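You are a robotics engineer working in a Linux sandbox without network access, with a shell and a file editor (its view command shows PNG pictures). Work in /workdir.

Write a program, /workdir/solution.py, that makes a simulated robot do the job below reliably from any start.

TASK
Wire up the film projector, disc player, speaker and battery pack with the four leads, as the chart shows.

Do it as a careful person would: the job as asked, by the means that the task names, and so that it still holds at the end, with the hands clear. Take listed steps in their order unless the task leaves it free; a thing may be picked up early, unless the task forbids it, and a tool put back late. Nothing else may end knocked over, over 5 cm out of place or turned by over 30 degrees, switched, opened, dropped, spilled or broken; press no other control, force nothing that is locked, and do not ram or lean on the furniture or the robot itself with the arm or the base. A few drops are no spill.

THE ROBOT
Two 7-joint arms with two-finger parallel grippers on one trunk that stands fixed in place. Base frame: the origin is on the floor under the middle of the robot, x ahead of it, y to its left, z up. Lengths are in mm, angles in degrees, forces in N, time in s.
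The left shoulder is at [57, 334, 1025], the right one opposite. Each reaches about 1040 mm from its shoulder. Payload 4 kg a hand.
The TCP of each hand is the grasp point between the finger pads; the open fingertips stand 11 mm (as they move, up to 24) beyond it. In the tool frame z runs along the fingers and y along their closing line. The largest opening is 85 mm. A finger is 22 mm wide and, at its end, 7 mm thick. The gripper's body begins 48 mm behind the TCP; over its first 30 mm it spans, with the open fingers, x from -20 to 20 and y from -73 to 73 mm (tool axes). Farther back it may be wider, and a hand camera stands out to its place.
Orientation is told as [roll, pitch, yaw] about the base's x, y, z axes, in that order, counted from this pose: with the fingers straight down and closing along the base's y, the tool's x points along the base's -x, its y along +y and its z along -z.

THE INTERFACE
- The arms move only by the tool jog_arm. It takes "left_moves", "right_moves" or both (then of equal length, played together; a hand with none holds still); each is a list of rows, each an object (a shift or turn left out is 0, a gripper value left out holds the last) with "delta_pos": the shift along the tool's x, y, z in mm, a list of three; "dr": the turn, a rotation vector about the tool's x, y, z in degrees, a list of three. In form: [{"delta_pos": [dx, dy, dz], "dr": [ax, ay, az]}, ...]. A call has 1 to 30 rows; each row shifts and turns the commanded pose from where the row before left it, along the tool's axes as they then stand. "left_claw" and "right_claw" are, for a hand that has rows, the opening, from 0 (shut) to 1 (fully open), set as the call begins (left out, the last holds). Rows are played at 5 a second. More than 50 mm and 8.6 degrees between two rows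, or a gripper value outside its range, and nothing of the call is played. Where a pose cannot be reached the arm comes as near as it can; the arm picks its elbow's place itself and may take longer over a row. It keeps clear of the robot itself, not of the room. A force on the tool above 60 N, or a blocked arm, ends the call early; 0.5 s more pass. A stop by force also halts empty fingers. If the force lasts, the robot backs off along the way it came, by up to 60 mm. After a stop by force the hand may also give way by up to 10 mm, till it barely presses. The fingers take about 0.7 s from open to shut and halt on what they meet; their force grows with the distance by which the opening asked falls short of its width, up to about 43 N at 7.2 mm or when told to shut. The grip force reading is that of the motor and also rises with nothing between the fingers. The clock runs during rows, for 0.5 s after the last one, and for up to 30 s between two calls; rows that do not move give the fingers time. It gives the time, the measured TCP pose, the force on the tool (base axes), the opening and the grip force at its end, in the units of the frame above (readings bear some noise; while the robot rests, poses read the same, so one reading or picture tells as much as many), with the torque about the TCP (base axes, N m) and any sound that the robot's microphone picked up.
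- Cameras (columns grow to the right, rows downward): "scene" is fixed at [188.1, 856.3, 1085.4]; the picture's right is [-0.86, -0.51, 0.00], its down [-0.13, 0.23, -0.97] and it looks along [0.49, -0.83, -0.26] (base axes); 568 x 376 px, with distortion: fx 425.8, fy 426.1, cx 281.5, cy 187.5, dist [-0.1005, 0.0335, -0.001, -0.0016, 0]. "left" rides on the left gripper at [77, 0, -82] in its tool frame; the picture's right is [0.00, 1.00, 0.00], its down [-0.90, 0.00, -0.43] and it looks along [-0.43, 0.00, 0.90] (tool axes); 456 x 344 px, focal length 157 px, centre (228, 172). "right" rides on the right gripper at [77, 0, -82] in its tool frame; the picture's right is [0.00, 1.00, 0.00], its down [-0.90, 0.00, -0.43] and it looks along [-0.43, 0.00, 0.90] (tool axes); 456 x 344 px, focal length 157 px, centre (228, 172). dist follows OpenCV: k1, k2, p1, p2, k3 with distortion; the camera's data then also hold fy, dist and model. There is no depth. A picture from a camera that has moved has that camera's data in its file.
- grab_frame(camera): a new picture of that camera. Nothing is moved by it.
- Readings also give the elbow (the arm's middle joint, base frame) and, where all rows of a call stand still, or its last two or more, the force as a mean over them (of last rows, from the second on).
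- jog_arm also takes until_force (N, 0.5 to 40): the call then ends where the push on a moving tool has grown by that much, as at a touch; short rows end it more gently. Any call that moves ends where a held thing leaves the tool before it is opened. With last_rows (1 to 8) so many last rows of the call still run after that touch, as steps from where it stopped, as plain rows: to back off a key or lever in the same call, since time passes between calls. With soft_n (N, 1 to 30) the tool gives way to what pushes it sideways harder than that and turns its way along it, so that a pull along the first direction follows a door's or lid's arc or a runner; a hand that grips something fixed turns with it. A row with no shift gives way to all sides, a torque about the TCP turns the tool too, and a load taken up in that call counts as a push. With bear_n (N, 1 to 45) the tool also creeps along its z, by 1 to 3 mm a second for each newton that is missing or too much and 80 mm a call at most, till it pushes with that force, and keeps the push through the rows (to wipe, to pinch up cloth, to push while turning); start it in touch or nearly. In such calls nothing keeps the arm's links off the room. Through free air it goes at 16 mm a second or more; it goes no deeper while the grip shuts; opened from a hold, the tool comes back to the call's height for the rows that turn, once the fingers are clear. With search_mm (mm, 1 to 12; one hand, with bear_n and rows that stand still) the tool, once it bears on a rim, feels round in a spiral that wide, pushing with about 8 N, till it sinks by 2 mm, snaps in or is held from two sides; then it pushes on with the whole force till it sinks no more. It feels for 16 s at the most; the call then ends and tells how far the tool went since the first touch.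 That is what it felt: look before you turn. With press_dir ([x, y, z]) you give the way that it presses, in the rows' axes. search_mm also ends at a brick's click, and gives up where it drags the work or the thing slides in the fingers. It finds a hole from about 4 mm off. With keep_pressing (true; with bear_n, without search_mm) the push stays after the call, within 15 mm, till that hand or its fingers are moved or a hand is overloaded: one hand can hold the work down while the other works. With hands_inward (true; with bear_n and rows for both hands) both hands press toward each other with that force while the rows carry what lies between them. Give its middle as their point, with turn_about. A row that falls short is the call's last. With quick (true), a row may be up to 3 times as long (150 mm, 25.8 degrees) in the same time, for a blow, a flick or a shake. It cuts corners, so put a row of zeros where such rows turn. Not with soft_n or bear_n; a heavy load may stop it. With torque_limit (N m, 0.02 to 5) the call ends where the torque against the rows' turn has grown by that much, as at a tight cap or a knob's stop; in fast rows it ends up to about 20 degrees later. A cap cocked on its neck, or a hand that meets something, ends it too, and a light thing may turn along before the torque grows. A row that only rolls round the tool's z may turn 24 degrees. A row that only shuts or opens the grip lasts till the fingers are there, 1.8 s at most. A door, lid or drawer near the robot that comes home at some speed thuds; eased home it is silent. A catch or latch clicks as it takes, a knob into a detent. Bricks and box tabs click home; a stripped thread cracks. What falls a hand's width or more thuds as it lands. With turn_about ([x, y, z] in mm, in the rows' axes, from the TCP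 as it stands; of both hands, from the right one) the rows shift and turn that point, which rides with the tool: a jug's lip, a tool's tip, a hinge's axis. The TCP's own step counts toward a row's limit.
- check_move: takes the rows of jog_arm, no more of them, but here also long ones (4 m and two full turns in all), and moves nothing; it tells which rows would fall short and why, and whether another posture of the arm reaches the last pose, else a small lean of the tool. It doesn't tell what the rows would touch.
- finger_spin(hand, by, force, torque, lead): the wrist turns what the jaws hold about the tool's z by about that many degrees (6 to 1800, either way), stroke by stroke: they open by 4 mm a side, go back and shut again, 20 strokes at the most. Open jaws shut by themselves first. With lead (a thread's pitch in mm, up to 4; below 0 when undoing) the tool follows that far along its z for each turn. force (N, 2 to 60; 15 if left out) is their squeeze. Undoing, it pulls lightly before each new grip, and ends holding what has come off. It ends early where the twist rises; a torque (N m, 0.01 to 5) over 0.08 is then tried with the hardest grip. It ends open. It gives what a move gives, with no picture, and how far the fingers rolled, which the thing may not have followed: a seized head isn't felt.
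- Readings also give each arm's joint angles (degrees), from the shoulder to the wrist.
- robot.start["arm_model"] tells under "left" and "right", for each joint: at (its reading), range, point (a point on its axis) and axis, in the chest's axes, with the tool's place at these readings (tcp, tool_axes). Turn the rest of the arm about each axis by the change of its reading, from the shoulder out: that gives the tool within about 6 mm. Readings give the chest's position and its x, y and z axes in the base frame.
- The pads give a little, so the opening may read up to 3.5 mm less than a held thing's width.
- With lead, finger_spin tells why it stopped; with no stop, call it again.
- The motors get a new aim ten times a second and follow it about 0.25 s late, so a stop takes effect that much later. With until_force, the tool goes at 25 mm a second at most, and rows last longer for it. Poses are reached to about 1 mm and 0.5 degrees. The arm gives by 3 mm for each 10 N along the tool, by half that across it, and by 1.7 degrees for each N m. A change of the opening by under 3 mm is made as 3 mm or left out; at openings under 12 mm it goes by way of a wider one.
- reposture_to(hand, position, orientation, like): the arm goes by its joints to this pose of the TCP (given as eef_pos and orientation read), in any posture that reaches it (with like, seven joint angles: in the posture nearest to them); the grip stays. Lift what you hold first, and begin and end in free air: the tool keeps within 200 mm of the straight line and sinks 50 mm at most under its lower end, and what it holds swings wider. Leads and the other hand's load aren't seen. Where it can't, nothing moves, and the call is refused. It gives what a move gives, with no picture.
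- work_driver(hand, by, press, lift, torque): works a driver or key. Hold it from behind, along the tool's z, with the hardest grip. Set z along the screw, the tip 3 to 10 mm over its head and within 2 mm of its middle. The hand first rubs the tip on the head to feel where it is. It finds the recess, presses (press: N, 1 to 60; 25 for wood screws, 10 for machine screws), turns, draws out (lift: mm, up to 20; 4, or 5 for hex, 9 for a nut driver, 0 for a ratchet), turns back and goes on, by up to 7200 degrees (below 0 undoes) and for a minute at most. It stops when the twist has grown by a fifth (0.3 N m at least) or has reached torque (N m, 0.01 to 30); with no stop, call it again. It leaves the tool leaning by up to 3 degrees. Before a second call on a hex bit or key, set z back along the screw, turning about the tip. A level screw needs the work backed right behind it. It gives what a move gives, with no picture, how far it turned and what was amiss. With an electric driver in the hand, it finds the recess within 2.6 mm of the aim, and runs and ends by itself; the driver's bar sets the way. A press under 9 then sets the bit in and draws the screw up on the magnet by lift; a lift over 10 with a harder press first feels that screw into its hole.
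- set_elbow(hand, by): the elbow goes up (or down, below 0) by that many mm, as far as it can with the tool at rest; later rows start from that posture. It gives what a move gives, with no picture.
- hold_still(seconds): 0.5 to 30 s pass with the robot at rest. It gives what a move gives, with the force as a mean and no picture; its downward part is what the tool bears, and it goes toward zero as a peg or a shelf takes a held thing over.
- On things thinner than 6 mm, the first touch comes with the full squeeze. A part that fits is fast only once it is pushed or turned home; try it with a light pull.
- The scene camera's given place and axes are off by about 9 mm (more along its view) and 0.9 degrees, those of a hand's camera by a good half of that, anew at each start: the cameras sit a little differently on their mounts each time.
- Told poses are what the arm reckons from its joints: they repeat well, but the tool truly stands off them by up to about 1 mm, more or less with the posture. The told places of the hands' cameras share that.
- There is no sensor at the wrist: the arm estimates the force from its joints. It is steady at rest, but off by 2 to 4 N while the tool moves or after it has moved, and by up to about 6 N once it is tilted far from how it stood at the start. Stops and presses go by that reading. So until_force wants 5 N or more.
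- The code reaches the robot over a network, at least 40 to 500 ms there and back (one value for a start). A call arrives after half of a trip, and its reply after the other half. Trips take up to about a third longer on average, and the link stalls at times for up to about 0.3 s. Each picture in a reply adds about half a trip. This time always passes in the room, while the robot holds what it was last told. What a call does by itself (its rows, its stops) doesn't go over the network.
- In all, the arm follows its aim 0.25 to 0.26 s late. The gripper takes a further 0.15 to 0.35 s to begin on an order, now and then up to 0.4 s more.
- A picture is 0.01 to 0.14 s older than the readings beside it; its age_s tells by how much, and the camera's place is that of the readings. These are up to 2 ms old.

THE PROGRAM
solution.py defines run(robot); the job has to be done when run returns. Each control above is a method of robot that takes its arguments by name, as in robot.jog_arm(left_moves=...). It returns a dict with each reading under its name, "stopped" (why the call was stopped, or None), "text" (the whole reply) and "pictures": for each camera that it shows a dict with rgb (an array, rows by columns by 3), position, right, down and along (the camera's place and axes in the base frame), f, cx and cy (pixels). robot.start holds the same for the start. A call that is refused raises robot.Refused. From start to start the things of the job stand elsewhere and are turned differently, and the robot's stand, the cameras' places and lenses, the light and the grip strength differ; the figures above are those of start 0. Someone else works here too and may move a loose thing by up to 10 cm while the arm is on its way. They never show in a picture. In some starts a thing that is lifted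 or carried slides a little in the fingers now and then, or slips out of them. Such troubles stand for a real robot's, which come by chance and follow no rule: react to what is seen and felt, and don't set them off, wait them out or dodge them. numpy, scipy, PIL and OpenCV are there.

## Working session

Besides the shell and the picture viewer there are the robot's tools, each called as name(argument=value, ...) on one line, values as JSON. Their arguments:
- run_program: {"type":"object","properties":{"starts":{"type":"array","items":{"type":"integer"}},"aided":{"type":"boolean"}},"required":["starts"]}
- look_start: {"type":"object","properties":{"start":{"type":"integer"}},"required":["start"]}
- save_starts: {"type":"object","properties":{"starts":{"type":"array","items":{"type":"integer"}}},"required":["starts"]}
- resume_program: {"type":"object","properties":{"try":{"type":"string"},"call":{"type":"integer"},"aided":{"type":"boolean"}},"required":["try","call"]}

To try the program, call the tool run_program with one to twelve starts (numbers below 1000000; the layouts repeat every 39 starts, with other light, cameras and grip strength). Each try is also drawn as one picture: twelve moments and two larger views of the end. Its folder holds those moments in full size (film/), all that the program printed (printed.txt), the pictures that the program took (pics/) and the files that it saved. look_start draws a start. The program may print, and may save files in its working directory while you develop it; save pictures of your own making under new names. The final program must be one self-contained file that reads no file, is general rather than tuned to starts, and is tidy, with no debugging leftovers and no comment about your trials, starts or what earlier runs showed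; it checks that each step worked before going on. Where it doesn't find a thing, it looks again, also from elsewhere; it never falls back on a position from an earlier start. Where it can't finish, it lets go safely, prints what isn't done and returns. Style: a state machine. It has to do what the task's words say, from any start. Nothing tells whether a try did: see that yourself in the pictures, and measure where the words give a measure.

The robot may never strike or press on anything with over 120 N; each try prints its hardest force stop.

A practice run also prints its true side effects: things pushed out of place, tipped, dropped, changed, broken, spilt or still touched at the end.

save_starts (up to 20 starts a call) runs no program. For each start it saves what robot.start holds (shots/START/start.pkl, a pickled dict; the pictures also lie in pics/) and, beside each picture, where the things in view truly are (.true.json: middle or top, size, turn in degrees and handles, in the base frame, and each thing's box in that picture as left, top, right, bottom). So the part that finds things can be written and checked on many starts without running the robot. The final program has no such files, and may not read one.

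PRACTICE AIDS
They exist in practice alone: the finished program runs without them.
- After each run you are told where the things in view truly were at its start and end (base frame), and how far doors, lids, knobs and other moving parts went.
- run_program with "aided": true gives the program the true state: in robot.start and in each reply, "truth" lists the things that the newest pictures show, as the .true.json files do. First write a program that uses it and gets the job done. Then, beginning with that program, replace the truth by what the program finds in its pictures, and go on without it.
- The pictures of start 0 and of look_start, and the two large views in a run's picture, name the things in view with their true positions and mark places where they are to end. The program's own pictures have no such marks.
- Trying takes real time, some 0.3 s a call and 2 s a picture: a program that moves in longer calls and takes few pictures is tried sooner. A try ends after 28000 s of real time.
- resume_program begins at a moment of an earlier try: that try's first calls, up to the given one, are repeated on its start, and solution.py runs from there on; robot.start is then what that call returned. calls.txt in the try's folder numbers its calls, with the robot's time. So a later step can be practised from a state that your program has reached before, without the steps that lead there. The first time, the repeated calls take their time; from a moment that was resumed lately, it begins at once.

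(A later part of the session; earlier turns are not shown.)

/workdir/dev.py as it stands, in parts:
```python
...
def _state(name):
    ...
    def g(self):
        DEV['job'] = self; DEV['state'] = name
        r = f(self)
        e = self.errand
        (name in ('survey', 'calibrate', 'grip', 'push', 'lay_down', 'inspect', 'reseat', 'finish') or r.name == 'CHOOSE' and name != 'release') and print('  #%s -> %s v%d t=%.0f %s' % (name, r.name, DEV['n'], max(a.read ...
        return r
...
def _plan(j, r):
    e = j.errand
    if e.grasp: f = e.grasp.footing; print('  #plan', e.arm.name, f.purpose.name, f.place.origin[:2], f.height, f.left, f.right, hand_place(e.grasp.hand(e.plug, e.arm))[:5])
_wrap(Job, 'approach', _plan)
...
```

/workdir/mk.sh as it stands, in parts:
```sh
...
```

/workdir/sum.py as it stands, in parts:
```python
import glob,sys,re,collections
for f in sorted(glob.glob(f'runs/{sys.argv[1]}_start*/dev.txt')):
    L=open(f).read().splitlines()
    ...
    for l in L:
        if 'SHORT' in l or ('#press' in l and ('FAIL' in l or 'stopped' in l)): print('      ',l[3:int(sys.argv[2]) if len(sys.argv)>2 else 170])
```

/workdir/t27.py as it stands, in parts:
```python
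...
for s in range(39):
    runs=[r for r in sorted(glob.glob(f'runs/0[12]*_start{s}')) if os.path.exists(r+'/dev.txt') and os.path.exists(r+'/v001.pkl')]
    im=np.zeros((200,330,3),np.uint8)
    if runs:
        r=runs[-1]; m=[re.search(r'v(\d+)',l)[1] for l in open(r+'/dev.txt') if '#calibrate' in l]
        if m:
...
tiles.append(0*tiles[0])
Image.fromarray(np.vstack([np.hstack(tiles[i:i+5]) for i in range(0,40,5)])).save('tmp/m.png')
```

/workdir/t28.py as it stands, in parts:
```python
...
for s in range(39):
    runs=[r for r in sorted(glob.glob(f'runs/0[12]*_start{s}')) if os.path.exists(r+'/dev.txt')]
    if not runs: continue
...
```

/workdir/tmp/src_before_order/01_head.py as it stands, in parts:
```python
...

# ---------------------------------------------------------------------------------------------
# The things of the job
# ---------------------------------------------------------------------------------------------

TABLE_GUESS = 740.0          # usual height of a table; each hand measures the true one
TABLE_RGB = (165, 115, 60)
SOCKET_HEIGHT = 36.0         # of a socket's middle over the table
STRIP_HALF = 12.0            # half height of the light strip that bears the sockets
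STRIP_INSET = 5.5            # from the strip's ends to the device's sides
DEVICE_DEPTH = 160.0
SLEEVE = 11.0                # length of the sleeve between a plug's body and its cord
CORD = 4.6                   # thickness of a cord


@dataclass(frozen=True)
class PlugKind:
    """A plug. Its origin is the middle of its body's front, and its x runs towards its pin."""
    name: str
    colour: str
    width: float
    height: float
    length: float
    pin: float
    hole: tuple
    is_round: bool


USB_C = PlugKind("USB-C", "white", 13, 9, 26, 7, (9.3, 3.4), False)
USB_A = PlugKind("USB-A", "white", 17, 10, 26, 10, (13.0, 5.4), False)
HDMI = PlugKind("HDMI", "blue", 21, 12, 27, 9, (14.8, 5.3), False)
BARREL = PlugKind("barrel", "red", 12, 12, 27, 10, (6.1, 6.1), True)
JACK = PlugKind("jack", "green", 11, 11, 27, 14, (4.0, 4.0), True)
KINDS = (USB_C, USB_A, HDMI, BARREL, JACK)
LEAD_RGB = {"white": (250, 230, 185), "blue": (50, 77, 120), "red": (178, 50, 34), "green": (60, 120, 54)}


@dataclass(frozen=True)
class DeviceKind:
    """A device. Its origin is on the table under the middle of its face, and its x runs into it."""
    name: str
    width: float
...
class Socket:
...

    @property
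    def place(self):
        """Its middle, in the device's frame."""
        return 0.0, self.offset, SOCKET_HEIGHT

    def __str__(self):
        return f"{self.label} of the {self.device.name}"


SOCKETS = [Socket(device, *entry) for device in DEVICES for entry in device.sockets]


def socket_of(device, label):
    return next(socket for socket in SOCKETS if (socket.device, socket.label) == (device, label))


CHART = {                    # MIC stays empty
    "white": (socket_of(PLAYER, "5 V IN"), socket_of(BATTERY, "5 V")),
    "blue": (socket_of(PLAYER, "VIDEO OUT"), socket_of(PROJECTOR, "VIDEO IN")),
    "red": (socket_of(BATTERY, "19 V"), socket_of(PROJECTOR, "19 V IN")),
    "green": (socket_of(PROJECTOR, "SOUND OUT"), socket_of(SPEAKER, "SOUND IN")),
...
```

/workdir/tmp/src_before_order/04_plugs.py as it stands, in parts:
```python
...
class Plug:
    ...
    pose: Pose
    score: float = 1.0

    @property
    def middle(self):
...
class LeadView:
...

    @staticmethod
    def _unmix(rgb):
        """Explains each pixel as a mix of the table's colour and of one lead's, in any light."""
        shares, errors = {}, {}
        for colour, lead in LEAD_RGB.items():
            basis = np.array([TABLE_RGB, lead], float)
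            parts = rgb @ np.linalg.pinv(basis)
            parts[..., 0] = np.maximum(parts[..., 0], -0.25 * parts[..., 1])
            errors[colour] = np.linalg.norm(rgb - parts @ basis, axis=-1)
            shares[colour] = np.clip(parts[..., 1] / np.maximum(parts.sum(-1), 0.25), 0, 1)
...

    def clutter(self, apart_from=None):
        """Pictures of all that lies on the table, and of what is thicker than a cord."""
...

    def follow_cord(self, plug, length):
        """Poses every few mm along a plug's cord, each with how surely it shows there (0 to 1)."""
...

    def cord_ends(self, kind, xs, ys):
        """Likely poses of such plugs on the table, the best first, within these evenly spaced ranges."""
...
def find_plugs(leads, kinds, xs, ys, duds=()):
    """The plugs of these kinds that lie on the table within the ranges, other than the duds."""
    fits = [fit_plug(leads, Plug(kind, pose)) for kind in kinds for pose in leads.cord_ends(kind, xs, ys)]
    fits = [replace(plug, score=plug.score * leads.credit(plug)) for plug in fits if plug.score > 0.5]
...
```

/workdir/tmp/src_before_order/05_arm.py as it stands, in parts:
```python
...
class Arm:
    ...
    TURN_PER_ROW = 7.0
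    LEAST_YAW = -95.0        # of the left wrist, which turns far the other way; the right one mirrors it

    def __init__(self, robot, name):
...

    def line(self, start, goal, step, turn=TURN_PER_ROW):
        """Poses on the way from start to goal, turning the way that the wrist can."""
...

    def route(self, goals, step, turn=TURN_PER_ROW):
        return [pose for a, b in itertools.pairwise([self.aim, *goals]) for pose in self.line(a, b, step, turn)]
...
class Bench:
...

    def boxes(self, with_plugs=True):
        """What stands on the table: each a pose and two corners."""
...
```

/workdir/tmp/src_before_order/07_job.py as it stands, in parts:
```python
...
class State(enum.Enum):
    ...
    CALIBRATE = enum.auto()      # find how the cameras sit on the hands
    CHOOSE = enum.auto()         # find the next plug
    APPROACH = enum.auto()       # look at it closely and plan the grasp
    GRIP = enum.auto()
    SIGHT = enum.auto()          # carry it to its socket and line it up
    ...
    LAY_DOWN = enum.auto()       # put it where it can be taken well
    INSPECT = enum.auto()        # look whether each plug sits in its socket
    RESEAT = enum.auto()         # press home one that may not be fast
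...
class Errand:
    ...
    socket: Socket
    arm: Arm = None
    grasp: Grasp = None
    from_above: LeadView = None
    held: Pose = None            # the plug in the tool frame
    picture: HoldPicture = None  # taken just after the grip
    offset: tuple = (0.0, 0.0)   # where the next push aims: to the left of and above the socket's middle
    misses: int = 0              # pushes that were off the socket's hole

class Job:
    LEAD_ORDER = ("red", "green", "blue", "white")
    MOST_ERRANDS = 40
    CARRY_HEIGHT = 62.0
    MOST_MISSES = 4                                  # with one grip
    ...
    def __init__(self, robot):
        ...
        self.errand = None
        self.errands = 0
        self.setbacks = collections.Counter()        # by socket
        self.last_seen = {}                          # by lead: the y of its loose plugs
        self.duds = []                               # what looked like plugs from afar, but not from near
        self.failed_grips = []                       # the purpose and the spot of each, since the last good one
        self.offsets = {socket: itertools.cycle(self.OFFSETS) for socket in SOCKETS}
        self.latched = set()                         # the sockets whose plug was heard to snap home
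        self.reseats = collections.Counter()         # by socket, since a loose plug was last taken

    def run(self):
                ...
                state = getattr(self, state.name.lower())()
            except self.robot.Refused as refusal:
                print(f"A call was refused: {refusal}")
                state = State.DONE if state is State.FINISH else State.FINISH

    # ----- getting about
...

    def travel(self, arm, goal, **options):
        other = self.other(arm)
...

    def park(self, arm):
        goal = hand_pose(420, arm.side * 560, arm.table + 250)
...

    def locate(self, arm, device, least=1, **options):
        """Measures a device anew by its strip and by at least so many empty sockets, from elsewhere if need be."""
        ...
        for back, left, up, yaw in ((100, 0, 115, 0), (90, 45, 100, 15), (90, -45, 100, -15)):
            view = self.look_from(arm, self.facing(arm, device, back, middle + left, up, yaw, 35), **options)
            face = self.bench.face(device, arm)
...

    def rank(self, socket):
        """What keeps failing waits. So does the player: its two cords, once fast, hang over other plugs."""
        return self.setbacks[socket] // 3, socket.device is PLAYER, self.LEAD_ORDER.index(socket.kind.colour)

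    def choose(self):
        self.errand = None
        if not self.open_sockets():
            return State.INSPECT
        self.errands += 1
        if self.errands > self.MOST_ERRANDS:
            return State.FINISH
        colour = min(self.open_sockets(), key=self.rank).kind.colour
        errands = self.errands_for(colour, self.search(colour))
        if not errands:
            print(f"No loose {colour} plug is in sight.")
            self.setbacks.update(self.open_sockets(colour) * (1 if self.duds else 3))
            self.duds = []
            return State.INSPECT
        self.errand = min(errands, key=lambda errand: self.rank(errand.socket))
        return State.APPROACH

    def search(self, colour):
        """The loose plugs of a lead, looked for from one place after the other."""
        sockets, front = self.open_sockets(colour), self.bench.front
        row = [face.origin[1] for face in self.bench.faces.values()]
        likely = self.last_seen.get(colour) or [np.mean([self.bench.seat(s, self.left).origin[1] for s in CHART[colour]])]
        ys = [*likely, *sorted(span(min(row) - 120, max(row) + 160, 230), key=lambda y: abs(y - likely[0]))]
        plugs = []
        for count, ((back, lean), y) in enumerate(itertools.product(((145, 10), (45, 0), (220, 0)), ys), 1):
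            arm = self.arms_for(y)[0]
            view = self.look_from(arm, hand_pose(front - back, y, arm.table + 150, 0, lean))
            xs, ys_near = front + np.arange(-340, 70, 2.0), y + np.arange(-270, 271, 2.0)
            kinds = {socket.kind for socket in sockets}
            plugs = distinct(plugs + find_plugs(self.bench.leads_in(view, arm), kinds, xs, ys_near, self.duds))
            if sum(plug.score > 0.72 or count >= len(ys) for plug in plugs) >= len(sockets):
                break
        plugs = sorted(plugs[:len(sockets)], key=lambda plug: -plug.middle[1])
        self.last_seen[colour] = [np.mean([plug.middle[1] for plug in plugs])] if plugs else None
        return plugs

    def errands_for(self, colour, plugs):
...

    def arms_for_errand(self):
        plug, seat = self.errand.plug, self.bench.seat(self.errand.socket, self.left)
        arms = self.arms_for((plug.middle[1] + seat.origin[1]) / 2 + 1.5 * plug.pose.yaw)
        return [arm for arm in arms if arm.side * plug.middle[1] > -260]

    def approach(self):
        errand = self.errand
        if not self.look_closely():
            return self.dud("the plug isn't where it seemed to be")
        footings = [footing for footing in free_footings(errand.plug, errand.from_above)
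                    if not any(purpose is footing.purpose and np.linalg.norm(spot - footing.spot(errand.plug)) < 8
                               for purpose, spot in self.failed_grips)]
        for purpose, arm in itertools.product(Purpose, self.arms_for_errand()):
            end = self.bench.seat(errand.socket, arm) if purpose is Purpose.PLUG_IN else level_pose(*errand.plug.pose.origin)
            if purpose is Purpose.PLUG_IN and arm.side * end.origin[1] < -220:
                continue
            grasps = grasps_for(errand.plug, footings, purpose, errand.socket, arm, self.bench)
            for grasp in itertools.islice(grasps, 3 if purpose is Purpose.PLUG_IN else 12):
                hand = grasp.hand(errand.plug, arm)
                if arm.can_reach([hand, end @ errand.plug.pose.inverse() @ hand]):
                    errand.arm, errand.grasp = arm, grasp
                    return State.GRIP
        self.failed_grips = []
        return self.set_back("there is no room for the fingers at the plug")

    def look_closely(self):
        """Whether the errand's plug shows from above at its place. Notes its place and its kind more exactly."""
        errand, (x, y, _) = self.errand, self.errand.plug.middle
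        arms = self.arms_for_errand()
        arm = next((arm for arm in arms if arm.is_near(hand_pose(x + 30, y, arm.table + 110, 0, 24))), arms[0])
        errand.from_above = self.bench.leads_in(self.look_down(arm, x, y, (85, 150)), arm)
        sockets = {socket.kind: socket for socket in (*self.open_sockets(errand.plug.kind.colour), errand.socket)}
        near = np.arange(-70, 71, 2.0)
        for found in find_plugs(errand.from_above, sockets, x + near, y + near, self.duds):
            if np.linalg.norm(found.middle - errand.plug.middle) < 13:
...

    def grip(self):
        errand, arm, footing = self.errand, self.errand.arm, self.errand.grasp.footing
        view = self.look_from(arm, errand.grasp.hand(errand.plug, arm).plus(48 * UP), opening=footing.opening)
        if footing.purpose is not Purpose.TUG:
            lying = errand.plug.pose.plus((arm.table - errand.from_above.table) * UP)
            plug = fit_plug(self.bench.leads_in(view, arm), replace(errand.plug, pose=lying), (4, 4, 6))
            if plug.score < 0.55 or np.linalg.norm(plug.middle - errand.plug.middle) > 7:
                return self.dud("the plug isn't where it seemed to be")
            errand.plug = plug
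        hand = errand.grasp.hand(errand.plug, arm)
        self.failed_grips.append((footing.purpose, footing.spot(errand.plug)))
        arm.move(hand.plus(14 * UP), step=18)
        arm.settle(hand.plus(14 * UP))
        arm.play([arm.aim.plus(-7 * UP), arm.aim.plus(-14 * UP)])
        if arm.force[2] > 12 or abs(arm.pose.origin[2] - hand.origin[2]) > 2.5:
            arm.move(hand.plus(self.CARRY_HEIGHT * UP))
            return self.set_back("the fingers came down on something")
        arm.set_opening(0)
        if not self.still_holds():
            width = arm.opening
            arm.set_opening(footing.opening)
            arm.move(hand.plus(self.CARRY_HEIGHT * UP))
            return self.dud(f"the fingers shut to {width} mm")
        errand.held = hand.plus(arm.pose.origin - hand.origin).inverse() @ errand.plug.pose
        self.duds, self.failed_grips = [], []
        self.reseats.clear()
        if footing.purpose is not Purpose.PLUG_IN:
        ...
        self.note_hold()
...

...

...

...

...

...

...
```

```bash
cd /workdir && python - <<'E'
import re
def sub(path, old, new, count=1):
    s=open(path).read()
    assert s.count(old)>=1, (path, old[:60])
    assert count!=1 or s.count(old)==1, (path, old[:60], s.count(old))
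    open(path,'w').write(s.replace(old,new))
def between(path, a, b, new):
    s=open(path).read(); i=s.index(a); j=s.index(b,i) if b else len(s)
    open(path,'w').write(s[:i]+new+s[j:])

# ---- head
sub('src/01_head.py','''# ---------------------------------------------------------------------------------------------
# The gripper's shape''','''def outline_distance(point, outline):
    """Distance of a point from the convex hull of others, seen from above; below zero inside it."""
    return -cv2.pointPolygonTest(cv2.convexHull(outline[:, :2].astype(np.float32)), tuple(map(float, point[:2])), True)


# ---------------------------------------------------------------------------------------------
# The gripper's shape''')

# ---- plugs
p='src/04_plugs.py'
sub(p,'''    score: float = 1.0
''','''    score: float = 1.0
    seen_in: "LeadView" = None
''')
between(p,'    def clutter(self','    def follow_cord','')
sub(p,'''    def cord_ends(self''','''    def cord(self, plug, length):
        """Poses along as much of that length of a plug's cord as shows."""
        return [pose for pose, _ in itertools.takewhile(lambda step: step[1] >= 0.5, self.follow_cord(plug, length))]

    def course(self, plug, length):
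        """Points close together along the middle of a plug and of its cord."""
        knots = [plug.pose.origin, plug.sleeve] + [pose.origin for pose in self.cord(plug, length)]
        return np.vstack([np.linspace(a, b, int(np.linalg.norm(b - a)) + 1) for a, b in itertools.pairwise(knots)])

    def is_under(self, plug, length):
        """Whether another lead lies on a plug or on that length of its cord."""
        others = self.others(plug.kind.colour) * self.open
        return (self.view.sample(others, self.course(plug, length)[None]) > 0.6).sum() > 1

    def cord_ends(self''')
sub(p,'''    fits = [fit_plug(leads, Plug(kind, pose)) for kind in kinds for pose in leads.cord_ends(kind, xs, ys)]''',
'''    fits = [fit_plug(leads, Plug(kind, pose, seen_in=leads)) for kind in kinds for pose in leads.cord_ends(kind, xs, ys)]''')

# ---- arm
p='src/05_arm.py'
sub(p,'''    LEAST_YAW = -95.0        # of the left wrist, which turns far the other way; the right one mirrors it
''','')
between(p,'    def line(self','    def route','''    @staticmethod
    def line(start, goal, step, turn=TURN_PER_ROW):
        """Poses on the way from start to goal."""
        first = hand_place(start)
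        way = hand_place(goal) - first
        count = int(max(np.linalg.norm(way[:3]) / step, np.linalg.norm(way[3:]) / turn)) + 1
        return [hand_pose(*first + way * k / count) for k in range(1, count)] + [goal]

''')
sub(p,'''    def boxes(self, with_plugs=True):''','''    def loop(self, colour, arm):
        """Points round the loop in which a lead hangs once both its plugs are in."""
        seats = sorted((self.seat(socket, arm) for socket in CHART[colour]), key=lambda seat: seat.origin[1])
        return np.vstack([seat.outer(((0, 10 * side, 0), (-80, 10 * side, 0), (-105, -25 * side, 0)))
                          for seat, side in zip(seats, (-1, 1))])

    def boxes(self, with_plugs=True):''')

open('src/06_grasp.py','w').write('''# ---------------------------------------------------------------------------------------------
# Planning grasps
# ---------------------------------------------------------------------------------------------

TIP_GAP = 0.8                # between the shut fingertips and the table
SOCKET_LEANS = (20, 27, 33)  # the hand leans back to keep clear of the devices
MOST_YAW = 100.0             # of a hand, either way
SLEEVE_OPENING = 27.0


class Clutter:
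    """Maps from above, a cell to a mm, of what is in the fingers' way near a plug."""
    REACH = 240

    def __init__(self, plug, bench):
        leads, view, self.front = plug.seen_in, plug.seen_in.view, bench.front
        axis = np.arange(-self.REACH, self.REACH + 1)
        self.points = grid(plug.middle[0] + axis, plug.middle[1] + axis, (leads.table + CORD / 2,))
        self.points = self.points.reshape(len(axis), len(axis), 3)
        shows = leads.open * (1 - view.covered(plug.solids() + [plug.pin_solid()], 1))
        self.seen = view.sample(leads.open, self.points) > 0.5
        self.lying = view.sample(np.max(list(leads.shares.values()), axis=0) * shows, self.points) > 0.5
        disc = cv2.getStructuringElement(cv2.MORPH_ELLIPSE, (int(2 * CORD),) * 2)
        self.thick = cv2.morphologyEx(self.lying.astype(np.uint8), cv2.MORPH_OPEN, disc) > 0
        self.hanging = np.zeros_like(self.lying)
        for socket in bench.filled:
            x, y, _ = np.moveaxis(bench.faces[socket.device].moved(*socket.place).inner(self.points), -1, 0)
            self.hanging |= (x > -60) & (abs(y) < socket.kind.width / 2 + 3)
            # The cord sinks from its socket to the table, and one picture can't tell how high it is.
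            for height in range(6, 39, 3) if socket.kind.colour != plug.kind.colour else ():
                near = np.hypot(x, y) < 170 - 2 * height
                if near.any():
                    cord = leads.shares[socket.kind.colour] * leads.open
                    self.hanging |= near & (view.sample(cord, self.points + height * UP) > 0.5)
        self.hanging = cv2.dilate(self.hanging.astype(np.uint8), np.ones((5, 5), np.uint8)) > 0

    def cells(self, points):
        return np.round(points[:, :2] - self.points[0, 0, :2]).astype(np.int32)

    def count(self, image, points):
        """How many of the points are marked in a map."""
        return image[tuple(np.clip(self.cells(points), 0, 2 * self.REACH).T)].sum()

    def bars_way(self, start, end):
        """Whether shut fingers would meet something on their way just over the table."""
        strip = np.linspace(start, end, 60)[:, None] + grid((-12, 0, 12), span(-12, 12, 3), (0,))
        return self.count(self.hanging, strip.reshape(-1, 3)) > 2

    def free_spot(self, y, outlines=()):
        """A place for the plug's middle, behind the hanging cords and near y, with room for the fingers round it."""
        taken = ((self.lying | self.hanging) + 0.2 * ~self.seen).astype(np.float32)
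        for outline in outlines:
            cv2.fillConvexPoly(taken, cv2.convexHull(self.cells(outline)[:, ::-1].copy()), 1)
        crowd = cv2.blur(taken, (43, 55)) + 0.5 * cv2.blur(taken, (71, 81))
        behind = self.front - self.points[..., 0]
        cost = 900 * crowd + np.hypot(behind - 135, self.points[..., 1] - y) + 1000 * (abs(behind - 145) > 20)
        return self.points[np.unravel_index(cost.argmin(), cost.shape)]


class Purpose(enum.IntEnum):
    PLUG_IN = enum.auto()        # a firm grip on the plug's body
    SHIFT = enum.auto()          # a grip on its body that only serves to lay it elsewhere
    TUG = enum.auto()            # a grip on its cord, to draw it out from where it lies


@dataclass(frozen=True)
class Footing:
    """Where the fingertips stand: a place in the plug's frame, and their gaps to the table and to its sides."""
    purpose: Purpose
    place: Pose
    width: float
    height: float
    left: float
    right: float
    skew: float = 0.0            # between the fingers' faces and a cord that they take

    @property
    def opening(self):
        return self.width + self.left + self.right

    def point(self, plug):
        return plug.pose.outer(self.place.origin)

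    def pull(self, plug, spot):
        """The shift of a grip on the cord that draws the plug to a spot."""
        point, way = self.point(plug), spot - plug.middle - (10, 0, 0)
        return (spot - point + way / np.linalg.norm(way) * np.linalg.norm(point - plug.middle)) * (1, 1, 0)

    def is_free(self, plug, clutter):
        """Whether nothing else is where the fingers come down and shut."""
        half, outside = self.width / 2, FINGER_THICKNESS + 1.0
        across = np.concatenate([np.arange(half + 0.5, half + self.left + outside),
                                 -np.arange(half + 0.5, half + self.right + outside)])
        points = grid(np.arange(-FINGER_HALF, FINGER_HALF + 1), across, (0,)) @ euler(0, 0, self.skew).T
        points = (plug.pose @ self.place).outer(points[abs(points[:, 1]) > half])
        lying = clutter.thick if self.height > CORD else clutter.lying
        return clutter.count(lying, points) + clutter.count(clutter.hanging, points) < 4


@dataclass(frozen=True)
class Grasp:
    footing: Footing
    turn: float                  # half a turn, where the plug or its cord points backwards
    lean: float

    def hand(self, plug, arm):
        footing, place = self.footing, plug.pose @ self.footing.place
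        axes = hand_pose(0, 0, 0, place.yaw + footing.skew + self.turn, self.lean).axes
        tips = place.outer((0, (footing.left - footing.right) / 2, 0))
        tips[2] = arm.table + footing.height + FINGER_HALF * abs(np.sin(np.radians(self.lean)))
        return Pose(tips - finger_reach(footing.width) * axes[:, 2], axes)

    def laid(self, plug, spot, arm):
        """The plug's pose once it is laid on a spot, pointing as far ahead as the wrist can turn it."""
        yaw = np.copysign(self.turn / 2, plug.pose.yaw)
        return level_pose(*spot[:2], arm.table + plug.kind.height / 2, yaw).moved(plug.kind.length / 2)


def is_crossed(plug, clutter):
    """Whether a cord runs over or under the plug's body, so that it may not lie flat."""
    along = np.arange(-plug.kind.length + 3, 5)
    sides = [plug.pose.outer(grid(along, (side * (plug.kind.width / 2 + 3),), (0,))) for side in (-1, 1)]
    return all(clutter.count(clutter.lying, points) > 2 for points in sides)


def is_covered(plug, clutter):
    """Whether another lead lies on the plug or hangs over it."""
    leads, kind = plug.seen_in, plug.kind
    top = plug.pose.outer(grid(np.arange(-kind.length - 4, -2), (-2, 0, 2), (kind.height / 2,)))
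    return (leads.view.sample(leads.others(kind.colour), top[None]) > 0.6).sum() + clutter.count(clutter.hanging, top) > 6


def free_footings(plug, clutter, spot):
    """The footings that are free of other things, the best first. spot: where the plug could be laid."""
    width, sides = plug.kind.width, ((6, 6), (3, 3), (1.2, 5), (5, 1.2), (1.5, 1.5))
    footings = []
    if not is_covered(plug, clutter):
        purposes = (Purpose.SHIFT,) if is_crossed(plug, clutter) else (Purpose.PLUG_IN, Purpose.SHIFT)
        for purpose, back, gaps in itertools.product(purposes, (14.5, 18, 21, 10, 5, 27), sides):
            if purpose is Purpose.SHIFT or 14 < back < 22:
                footings.append(Footing(purpose, level_pose(-back, 0, 0), width, TIP_GAP, *gaps))
        if not plug.kind.is_round:
            footings += [Footing(Purpose.SHIFT, level_pose(-back, 0, 0), width, CORD + 0.6, 3, 3) for back in (13, 7, 20)]
    tugs = [Footing(Purpose.TUG, plug.pose.inverse() @ pose, 9.0, TIP_GAP - 0.3, gap, gap, skew)
            for pose in plug.seen_in.cord(plug, 180)
            for skew, gap in ((0, 4), (0, 1.5), (30, 10), (-30, 10), (55, 21), (-55, 21))]
    footings += sorted(tugs, key=lambda tug: (clutter.bars_way(tug.point(plug), tug.point(plug) + tug.pull(plug, spot)),
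                                              np.linalg.norm(tug.place.origin) + abs(tug.skew)))
    return [footing for footing in footings if footing.is_free(plug, clutter)]


def grasps_for(errand, footings, arm, bench):
    """Yields the grasps that keep the hand clear of the devices, each with the hand's first and last pose."""
    plug = errand.plug
    for footing in footings:
        turn = 180.0 * (abs(wrap(plug.pose.yaw + footing.place.yaw + footing.skew)) > MOST_YAW)
        for lean in SOCKET_LEANS if footing.purpose is Purpose.PLUG_IN else (0, 12, -12, 25, -25):
            grasp = Grasp(footing, turn, lean)
            first = grasp.hand(plug, arm)
            if footing.purpose is Purpose.PLUG_IN:
                last = bench.seat(errand.socket, arm) @ plug.pose.inverse() @ first
                fits = not turn and bench.room(last, footing.width + 12) > 2.5
            elif footing.purpose is Purpose.SHIFT:
                last, fits = grasp.laid(plug, errand.spot, arm) @ plug.pose.inverse() @ first, True
            else:
                last = first.plus(footing.pull(plug, errand.spot))
                fits = bench.room(last, footing.width + 12) > 5
            if fits and arm.is_near(first) and \\
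                    all(bench.room(first.plus(up * UP), footing.opening) > 3 for up in range(0, 61, 15)):
                yield grasp, first, last


def sleeve_grips(kind, side):
    """Yields poses of a plug in the tool frame, with the fingers on its sleeve just behind its body.

    The first ones lean far back and to the side, where the wrist bears a push best.
    """
    for lean, roll in ((40, -25 * side), (40, 25 * side), (40, 0), (33, 0), (25, 0)):
        hand = Pose(np.array([-kind.length - 4.0, 0, 0]), euler(roll, 0, 0) @ hand_pose(0, 0, 0, 0, lean).axes)
        yield hand.moved(FINGER_HALF, 0, 3 - finger_reach(7)).inverse()


def has_room_for_sleeve(hand, bench):
    return all(bench.room(pose, SLEEVE_OPENING) > 3 for pose in (hand.plus((10, 0, 0)), hand.moved(z=-25), hand.moved(z=-50)))


''')

# ---- job
p='src/07_job.py'
sub(p,'''    CHOOSE = enum.auto()         # find the next plug
''','''    CHOOSE = enum.auto()         # find the next plug
    CLEAR = enum.auto()          # find one that is in the way of other leads
''')
sub(p,'''    INSPECT = enum.auto() ''','''    RECOVER = enum.auto()        # come free after a hand or a cord has caught on something
    INSPECT = enum.auto() ''')
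sub(p,'''@dataclass
class Errand:''','''class Snag(Exception):
    """A move was stopped on its way."""


@dataclass
class Errand:''')
sub(p,'''    arm: Arm = None
    grasp: Grasp = None
    from_above: LeadView = None
    held: Pose = None            # the plug in the tool frame
''','''    arm: Arm = None
    is_in_way: bool = False      # whether the plug is only to be moved aside for now
    spot: np.ndarray = None      # where it is laid if it doesn't go to its socket
    grasp: Grasp = None
    taken_at: Pose = None        # the hand's pose at the grip
    held: Pose = None            # the plug in the tool frame
''')
sub(p,'''    LEAD_ORDER = ("red", "green", "blue", "white")
    MOST_ERRANDS = 40
''','''    LEAD_ORDER = ("red", "green", "white", "blue")   # the long lead comes to lie over the short ones
    MOST_ERRANDS = 50
    MOST_SNAGS = 10
    SNAG_FORCE = 14.0
''')
sub(p,'''        self.errands = 0
        self.setbacks = collections.Counter()        # by socket
''','''        self.errands = self.snags = 0
        self.setbacks = collections.Counter()        # by socket
        self.clearings = collections.Counter()       # by socket: how often its plug was to be moved aside
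        self.cleared = set()                         # the leads whose way is free
''')
sub(p,'''# the purpose and the spot of each, since the last good one''','''# the purpose and the place of each, since the last good one''')
sub(p,'''        self.reseats = collections.Counter() ''','''        self.strained = set()                        # those of them whose plug may have been pulled out since
        self.reseats = collections.Counter() ''')
sub(p,'''            except self.robot.Refused as refusal:
                print(f"A call was refused: {refusal}")
                state = State.DONE if state is State.FINISH else State.FINISH
''','''            except Snag:
                state = State.RECOVER
            except self.robot.Refused as refusal:
                print(f"A call was refused: {refusal}")
                state = State.DONE if state is State.FINISH else State.FINISH
            if "pop" in self.left.sounds + self.right.sounds:
                self.strained |= self.latched
            self.left.sounds = self.right.sounds = ""
''')
between(p,'    def travel(self','    def park','''    @property
    def is_holding(self):
        return bool(self.errand and self.errand.held)

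    def go(self, arm, *goals, **options):
        """Moves a hand; with a plug in it slowly, so that it stops where something holds it back."""
        if self.is_holding:
            options.update(step=25, until_force=self.SNAG_FORCE)
        there = arm.move(*goals, **options)
        if arm.reading["stopped"]:
            raise Snag
        return there

    def travel(self, arm, goal, **options):
        other = self.other(arm)
        if arm.side * (goal.origin[1] - other.aim.origin[1]) < 400:
            self.park(other)
        return self.go(arm, *self.way(arm, arm.aim, arm.within_reach(goal)), **options)

''')
sub(p,'''    def locate(self, arm, device, least=1, **options):''','''    def spot_again(self, device):
        """Looks from afar whether a device has been moved."""
        arm = self.arms_for(self.bench.faces[device].origin[1])[0]
        face = self.bench.face(device, arm)
        view = self.look_from(arm, self.facing(arm, device, 200, 0, 180, 0, 28))
        shifts = grid(span(-110, 110, 6), span(-110, 110, 5), (0,), span(-24, 24, 8))
        found, score = search_face(view, device, shifts + (*face.origin, 0))
        if score > 0.6 and np.linalg.norm(found.origin - face.origin) > 15:
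            self.bench.faces[device] = found

    def locate(self, arm, device, least=1):''')
sub(p,'''middle + left, up, yaw, 35), **options)''','''middle + left, up, yaw, 35))''')
between(p,'    def rank(self','    def search(self','''    def rank(self, socket):
        """What keeps failing waits."""
        return self.setbacks[socket] // 3, self.LEAD_ORDER.index(socket.kind.colour)

    def open_leads(self):
        """The leads that have a loose plug, in the order of their turns."""
        return list({socket.kind.colour: None for socket in sorted(self.open_sockets(), key=self.rank)})

    def choose(self):
        self.errand = None
        if not self.open_sockets():
            return State.INSPECT
        self.errands += 1
        if self.errands > self.MOST_ERRANDS:
            return State.FINISH
        colour, *later = self.open_leads()
        if later and colour not in self.cleared:
            return State.CLEAR
        errands = self.errands_for(colour, self.search(colour))
        if not errands:
            print(f"No loose {colour} plug is in sight.")
            self.setbacks.update(self.open_sockets(colour) * (1 if self.duds else 3))
            self.duds = []
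            return State.INSPECT
        self.errand = min(errands, key=lambda errand: self.rank(errand.socket))
        return State.APPROACH

    def clear(self):
        """Finds a plug that a lead which comes before it would drag along, or hang over.

        One that lies under such a lead stays, for lifting it would twist the two together.
        """
        courses, loops = [], []
        for colour in self.open_leads():
            errands = self.errands_for(colour, self.search(colour))
            for errand in errands:
                plug = errand.plug
                on_lead, in_loop = (any(outline_distance(plug.middle, outline) < 22 for outline in outlines)
                                    for outlines in (courses, loops))
                if (on_lead or in_loop) and self.clearings[errand.socket] < 2 and not plug.seen_in.is_under(plug, 150):
                    own, mate = (self.bench.seat(socket, self.left).origin[1]
                                 for socket in sorted(CHART[colour], key=lambda socket: socket is not errand.socket))
                    y = plug.middle[1] + on_lead * np.copysign(100, mate - own)
                    errand.spot = Clutter(plug, self.bench).free_spot(y, map(np.vstack, zip(courses, loops)))
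                    errand.is_in_way, self.errand = True, errand
                    self.clearings[errand.socket] += 1
                    return State.APPROACH
            if errands:
                courses.append(np.vstack([errand.plug.seen_in.course(errand.plug, 160) for errand in errands]))
                loops.append(self.bench.loop(colour, self.left))
        self.cleared.add(self.open_leads()[0])
        return State.CHOOSE

''')
between(p,'    def arms_for_errand','    def look_closely','''    def arms_for_errand(self):
        errand, plug = self.errand, self.errand.plug
        end = errand.spot if errand.is_in_way else self.bench.seat(errand.socket, self.left).origin
        yaw = plug.pose.yaw if abs(plug.pose.yaw) < MOST_YAW else wrap(plug.pose.yaw + 180)
        arms = self.arms_for((plug.middle[1] + end[1]) / 2 + 1.5 * yaw)
        return [arm for arm in arms if arm.side * plug.middle[1] > -260]

    def spot_on_way(self, plug):
        """A free spot for the errand's plug, a little nearer to its socket."""
        y, socket_y = plug.middle[1], self.bench.seat(self.errand.socket, self.left).origin[1]
        return Clutter(plug, self.bench).free_spot(np.clip(socket_y, y - 40, y + 40))

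    def approach(self):
        errand = self.errand
        if not errand.is_in_way:
            errand.spot = self.spot_on_way(errand.plug)
        if not self.look_closely():
            return self.dud("the plug isn't where it seemed to be")
        footings = [footing for footing in free_footings(errand.plug, Clutter(errand.plug, self.bench), errand.spot)
                    if not any(purpose is footing.purpose and np.linalg.norm(point - footing.point(errand.plug)) < 8
                               for purpose, point in self.failed_grips)]
        for purpose, arm in itertools.product(Purpose, self.arms_for_errand()):
            if purpose is Purpose.PLUG_IN and \\
                    (errand.is_in_way or arm.side * self.bench.seat(errand.socket, arm).origin[1] < -220):
                continue
            grasps = grasps_for(errand, [footing for footing in footings if footing.purpose is purpose], arm, self.bench)
            for grasp, first, last in itertools.islice(grasps, 3 if purpose is Purpose.PLUG_IN else 12):
                if arm.can_reach([first, last]):
                    errand.arm, errand.grasp = arm, grasp
                    return State.GRIP
        self.failed_grips = []
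        return self.set_back("there is no room for the fingers at the plug")

''')
sub(p,'''        errand.from_above = self.bench.leads_in(self.look_down(arm, x, y, (85, 150)), arm)
''','''        leads = self.bench.leads_in(self.look_down(arm, x, y, (85, 150)), arm)
''')
sub(p,'find_plugs(errand.from_above, sockets','find_plugs(leads, sockets')
between(p,'    def grip(self','    def note_hold','''    def grip(self):
        errand, arm, footing = self.errand, self.errand.arm, self.errand.grasp.footing
        self.failed_grips.append((footing.purpose, footing.point(errand.plug)))
        if not self.travel(arm, errand.grasp.hand(errand.plug, arm).plus(48 * UP), opening=footing.opening):
            return self.set_back("the hand doesn't get over the plug")
        if footing.purpose is not Purpose.TUG:
            lying = errand.plug.pose.plus((arm.table - errand.plug.seen_in.table) * UP)
            plug = fit_plug(self.bench.leads_in(arm.look(), arm), replace(errand.plug, pose=lying), (4, 4, 6))
            if plug.score < 0.55 or np.linalg.norm(plug.middle - errand.plug.middle) > 7:
                return self.dud("the plug isn't where it seemed to be")
            errand.plug = plug
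        hand = errand.grasp.hand(errand.plug, arm)
        arm.move(hand.plus(14 * UP), step=18)
        arm.settle(hand.plus(14 * UP))
        arm.play([arm.aim.plus(-7 * UP), arm.aim.plus(-14 * UP)])
        if arm.force[2] > 12 or abs(arm.pose.origin[2] - hand.origin[2]) > 2.5:
            arm.move(hand.plus(self.CARRY_HEIGHT * UP))
            return self.set_back("the fingers came down on something")
        arm.set_opening(0)
        if not self.still_holds():
            width = arm.opening
            arm.set_opening(footing.opening)
            arm.move(hand.plus(self.CARRY_HEIGHT * UP))
            return self.dud(f"the fingers shut to {width} mm")
        errand.taken_at = hand
        errand.held = hand.plus(arm.pose.origin - hand.origin).inverse() @ errand.plug.pose
        self.duds = []
        self.reseats.clear()
        if footing.purpose is Purpose.PLUG_IN:
            self.note_hold()
        arm.move(hand.plus(8 * UP), step=8)
        if footing.purpose is not Purpose.TUG:
            self.go(arm, hand.plus(self.CARRY_HEIGHT * UP))
        return State.SIGHT if footing.purpose is Purpose.PLUG_IN else State.LAY_DOWN

''')
sub(p,'''        self.travel(arm, self.holding(66, aside, 20, pitch=20), step=25)
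''','''        self.travel(arm, self.holding(66, aside, 20, pitch=20))
        self.failed_grips = []
''')
sub(p,'''or self.locate(arm, socket.device, step=25)):''','''or self.locate(arm, socket.device)):''')
sub(p,'''        view = self.look_from(arm, hand, step=25)
''','''        view = self.look_from(arm, hand)
''')
sub(p,'''        arm.sounds, steps, line, spare = "", [], start, len(self.ROCKING)''','''        arm.sounds, steps, line, spare = arm.sounds.replace("snap", ""), [], start, len(self.ROCKING)''')
sub(p,'''            self.latched.add(errand.socket)
''','''            self.latched.add(errand.socket)
            self.strained.discard(errand.socket)
''')
between(p,'    def lay_down(self','    # ----- the end','''    def lay_down(self):
        errand, arm, footing = self.errand, self.errand.arm, self.errand.grasp.footing
        if footing.purpose is Purpose.TUG:
            hand = errand.taken_at.plus(footing.pull(errand.plug, errand.spot))
            self.go(arm, hand.plus(8 * UP))
        else:
            if footing.purpose is Purpose.PLUG_IN:
                held = Plug(errand.plug.kind, arm.pose @ errand.held, seen_in=self.bench.leads_in(arm.look(), arm))
                errand.spot = self.spot_on_way(held)
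            hand = errand.grasp.laid(errand.plug, errand.spot, arm) @ errand.held.inverse()
            tips = hand.outer(grid((-FINGER_HALF, FINGER_HALF), (0,), (finger_reach(footing.width),)))
            hand = hand.plus(max(1.0, arm.table + 2.0 - tips[:, 2].min()) * UP)
            while self.bench.room(hand, footing.width + 12) < 6:
                hand = hand.plus((-8, 0, 0))
            if not self.travel(arm, hand.plus(self.CARRY_HEIGHT * UP)):
                raise Snag
        self.put_down(hand)
        self.failed_grips = []
        self.last_seen[errand.plug.kind.colour] = None
        if errand.is_in_way:
            print(f"{errand.socket}: the plug is moved out of the other leads' way")
            return State.CHOOSE
        return self.set_back("the plug is laid down to be taken anew")

    def put_down(self, hand):
        """Lowers the hand to that pose, lets go and rises."""
        arm = self.errand.arm
        arm.move(hand.plus(8 * UP), hand, step=8, until_force=8)
        self.let_go()
        arm.move(arm.aim.plus(self.CARRY_HEIGHT * UP), step=30)

    def put_back(self):
        """Lays the held plug where it was taken from."""
        arm, hand = self.errand.arm, self.errand.taken_at
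        height = np.clip(arm.pose.origin[2] - hand.origin[2], 8, self.CARRY_HEIGHT)
        arm.move(*self.way(arm, arm.aim, hand.plus(height * UP)), step=25, until_force=self.SNAG_FORCE + 6)
        self.put_down(arm.aim.plus((hand.origin[2] + 2 - arm.aim.origin[2]) * UP))

    def recover(self):
        self.snags += 1
        if self.snags > self.MOST_SNAGS:
            return State.FINISH
        if self.is_holding and self.errand.grasp and not self.still_holds():
            return self.dropped()
        if self.is_holding and self.errand.grasp:
            self.put_back()
        if self.errand:
            self.set_back("the hand or the cord has caught on something")
        self.errand = None
        for arm in (self.left, self.right):
            arm.move(arm.aim.plus((min(0.0, 470 - arm.aim.origin[0]), 0, max(0.0, arm.table + 180 - arm.aim.origin[2]))))
        if not self.errands:
            return State.SURVEY
        for device in DEVICES:
            self.spot_again(device)
        return State.INSPECT

''')
sub(p,'''                    doubtful = not self.is_home(plug, self.bench.seat(socket, arm)) and not self.reseats[socket]
''','''                    doubtful = socket in self.strained or \\
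                        not (self.is_home(plug, self.bench.seat(socket, arm)) or self.reseats[socket])
''')
sub(p,'''        self.reseats[socket] += 1
''','''        self.reseats[socket] += 1
        self.strained.discard(socket)
''')
sub(p,'''        if self.errand and self.errand.grasp and self.errand.held:
            self.put_down()
''','''        if self.is_holding and self.errand.grasp:
            self.put_back()
''')
E
sh mk.sh final && grep -n "from_above\|\.spot(" src/*.py
```

```text
(no output)
```

```bash
cd /workdir && cat > ed.py <<'E'
def sub(path, old, new, count=1):
    s=open(path).read()
    assert s.count(old)>=1, (path, old[:60])
    assert count!=1 or s.count(old)==1, (path, old[:60], s.count(old))
    open(path,'w').write(s.replace(old,new))
def between(path, a, b, new):
    s=open(path).read(); i=s.index(a); j=s.index(b,i) if b else len(s)
    open(path,'w').write(s[:i]+new+s[j:])
H,V,D,P,A,G,J=('src/%s.py'%n for n in ('01_head','02_view','03_devices','04_plugs','05_arm','06_grasp','07_job'))
E
python - <<'E'
from ed import *
sub(J,'return bool(self.errand and self.errand.held)','return bool(self.errand and self.errand.grasp and self.errand.held)')
sub(J,'self.is_holding and self.errand.grasp','self.is_holding',0)
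sub(J,'''        likely = self.last_seen.get(colour) or [np.mean([self.bench.seat(s, self.left).origin[1] for s in CHART[colour]])]
        ys = [*likely, *sorted(span(min(row) - 120, max(row) + 160, 230), key=lambda y: abs(y - likely[0]))]
''','''        likely = self.last_seen.pop(colour, np.mean([self.bench.seat(s, self.left).origin[1] for s in CHART[colour]]))
        ys = [likely, *sorted(span(min(row) - 120, max(row) + 160, 230), key=lambda y: abs(y - likely))]
''')
sub(J,'''        self.last_seen[colour] = [np.mean([plug.middle[1] for plug in plugs])] if plugs else None
''','''        if plugs:
            self.last_seen[colour] = np.mean([plug.middle[1] for plug in plugs])
''')
sub(J,'= [arm.pose.origin[1]]','= arm.pose.origin[1]')
sub(J,'''        self.last_seen[errand.plug.kind.colour] = None
''','''        self.last_seen[errand.plug.kind.colour] += (errand.spot[1] - errand.plug.middle[1]) / 2
''')
sub('dev.py',"hand_place(e.grasp.hand(e.plug, e.arm))[:5])","hand_place(e.grasp.hand(e.plug, e.arm))[:5], f.purpose.name != 'PLUG_IN' and e.spot[:2], 'inway' * e.is_in_way)")
sub('dev.py',"'inspect', 'reseat', 'finish')","'inspect', 'reseat', 'finish', 'clear', 'recover')")
sub('dev.py',"r = f(self)\n","try: r = f(self)\n        except Snag: print('  #SNAG in', name, 'v%d' % DEV['n'], [(a.reading['stopped'] or '')[:90] for a in (self.left, self.right)]); raise\n")
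sub('sum.py',"if 'SHORT' in l or","if 'SHORT' in l or 'SNAG' in l or 'HEARD' in l or")
E
sh mk.sh; grep -h "MOVE SHORT" runs/02[01]*/dev.txt | cut -c1-260 | head -12
cat > t29.py <<'E'
from dv import *
import re,os,sys
from PIL import Image
tiles=[]
for s in map(int,sys.argv[1:]):
    runs=[r for r in sorted(glob.glob(f'runs/0[12]*_start{s}')) if os.path.exists(r+'/dev.txt') and os.path.exists(r+'/v001.pkl')]
    r=runs[-1]; m=[re.search(r'v(\d+)',l)[1] for l in open(r+'/dev.txt') if '#calibrate' in l]
    d=load(r[5:],int(m[0])+1); v=d['v']; b=d['bench']; A=d['A']; f=b.faces[PROJECTOR].origin
    L=b.leads_in(v,A); xs,ys=b.front+np.arange(-340,70,2.),v.hand.origin[1]+np.arange(-270,271,2.)
    pts=grid(f[0]+20-1.5*np.arange(200),f[1]+270-1.5*np.arange(330),(742,)).reshape(200,330,3)
    im=np.ascontiguousarray(np.clip(v.sample(v.rgb,pts),0,255).astype(np.uint8))
    px=lambda p:np.stack([(f[1]+270-p[...,1])/1.5,(f[0]+20-p[...,0])/1.5],-1).round().astype(np.int32)
    red=find_plugs(L,[BARREL],xs,ys)[:2]
    course=np.vstack([L.course(p,160) for p in red]); loop=b.loop('red',A)
    for o in (course,loop): cv2.polylines(im,[cv2.convexHull(px(o))],True,(255,255,255),1)
    for k in (HDMI,JACK):
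        P=sorted(find_plugs(L,[k],xs,ys)[:2],key=lambda p:-p.middle[1])
        for p in P:
            on,inl=outline_distance(p.middle,course)<22,outline_distance(p.middle,loop)<22; und=L.is_under(p,150)
            cv2.putText(im,'o'*on+'l'*inl+'U'*int(und),tuple(map(int,px(p.middle)+(8,0))),0,0.5,(255,255,0),1)
            if (on or inl) and not und:
                t=time.time(); sp=Clutter(p,b).free_spot(p.middle[1]+on*(100 if k is HDMI else -100),[np.vstack([course,loop])])
                cv2.arrowedLine(im,tuple(map(int,px(p.middle))),tuple(map(int,px(sp))),(0,255,255),1)
    cv2.putText(im,str(s),(5,20),0,0.7,(255,255,0),2); tiles.append(im)
while len(tiles)%4: tiles.append(0*tiles[0])
Image.fromarray(np.vstack([np.hstack(tiles[i:i+4]) for i in range(0,len(tiles),4)])).save('tmp/m.png')
E
python t29.py 1 2 5 6 10 12 15 16 17 18 19 20 22 24 26 29 30 31 33 13
```

```text
  #MOVE SHORT right [ 676.7 -213.7  889.2    0.    -0.     0. ] [ 673.7 -208.   888.7    0.5    0.2    0.5] [ 1.4  0.1 -1.5] 
  #MOVE SHORT right [ 693.8   57.   814.3 -147.6  -25.     0. ] [687.9  35.8 882.2 -33.6   3.9   0.4] [ 1.6  0.  -0.6] 
  #MOVE SHORT right [ 693.8   57.   780.3 -147.6  -25.     0. ] [686.5  35.4 874.7 -40.4   2.2   0.8] [ 0.2 -0.9 -0.3] 
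  #MOVE SHORT right [ 693.6   56.9  814.3 -147.3  -25.     0. ] [689.4  36.2 880.3 -33.4   4.1   0.4] [ 1.6 -1.1 -1.6] 
  #MOVE SHORT right [ 693.6   56.9  780.3 -147.3  -25.     0. ] [687.5  36.3 874.4 -40.1   2.5   0.9] [ 1.1  0.  -0.6] 
  #MOVE SHORT right [ 693.9   57.1  814.3 -147.5  -25.     0. ] [689.8  33.8 880.8 -33.6   4.    0.4] [ 1.1  0.  -0.9] 
  #MOVE SHORT right [ 693.9   57.1  780.3 -147.5  -25.     0. ] [687.8  34.2 873.8 -40.3   2.3   0.7] [ 1.5  0.3 -0.8] 
  #MOVE SHORT right [ 693.7   57.6  814.3 -147.3  -25.     0. ] [691.4  37.9 881.2 -29.9   4.8   0.4] [ 0.8  0.3 -2.6] 
  #MOVE SHORT right [ 693.7   57.6  780.3 -147.3  -25.     0. ] [690.4  37.3 878.4 -33.5   4.2   0.6] [ 1.4  0.5 -1.3] 
  #MOVE SHORT right [ 693.7   57.6  828.3 -147.3  -25.     0. ] [687.8  37.7 860.2 -43.6   1.6   1. ] [ 1.   0.3 -1.4] 
  #MOVE SHORT right [ 693.8   57.1  814.3 -147.5  -25.     0. ] [689.1  35.7 880.8 -34.1   3.7   0.7] [ 1.2 -0.7 -1.1] 
  #MOVE SHORT right [ 693.8   57.1  780.3 -147.5  -25.     0. ] [686.8  36.1 874.6 -40.7   2.2   0.9] [ 1.4 -1.2 -0.9] 
```

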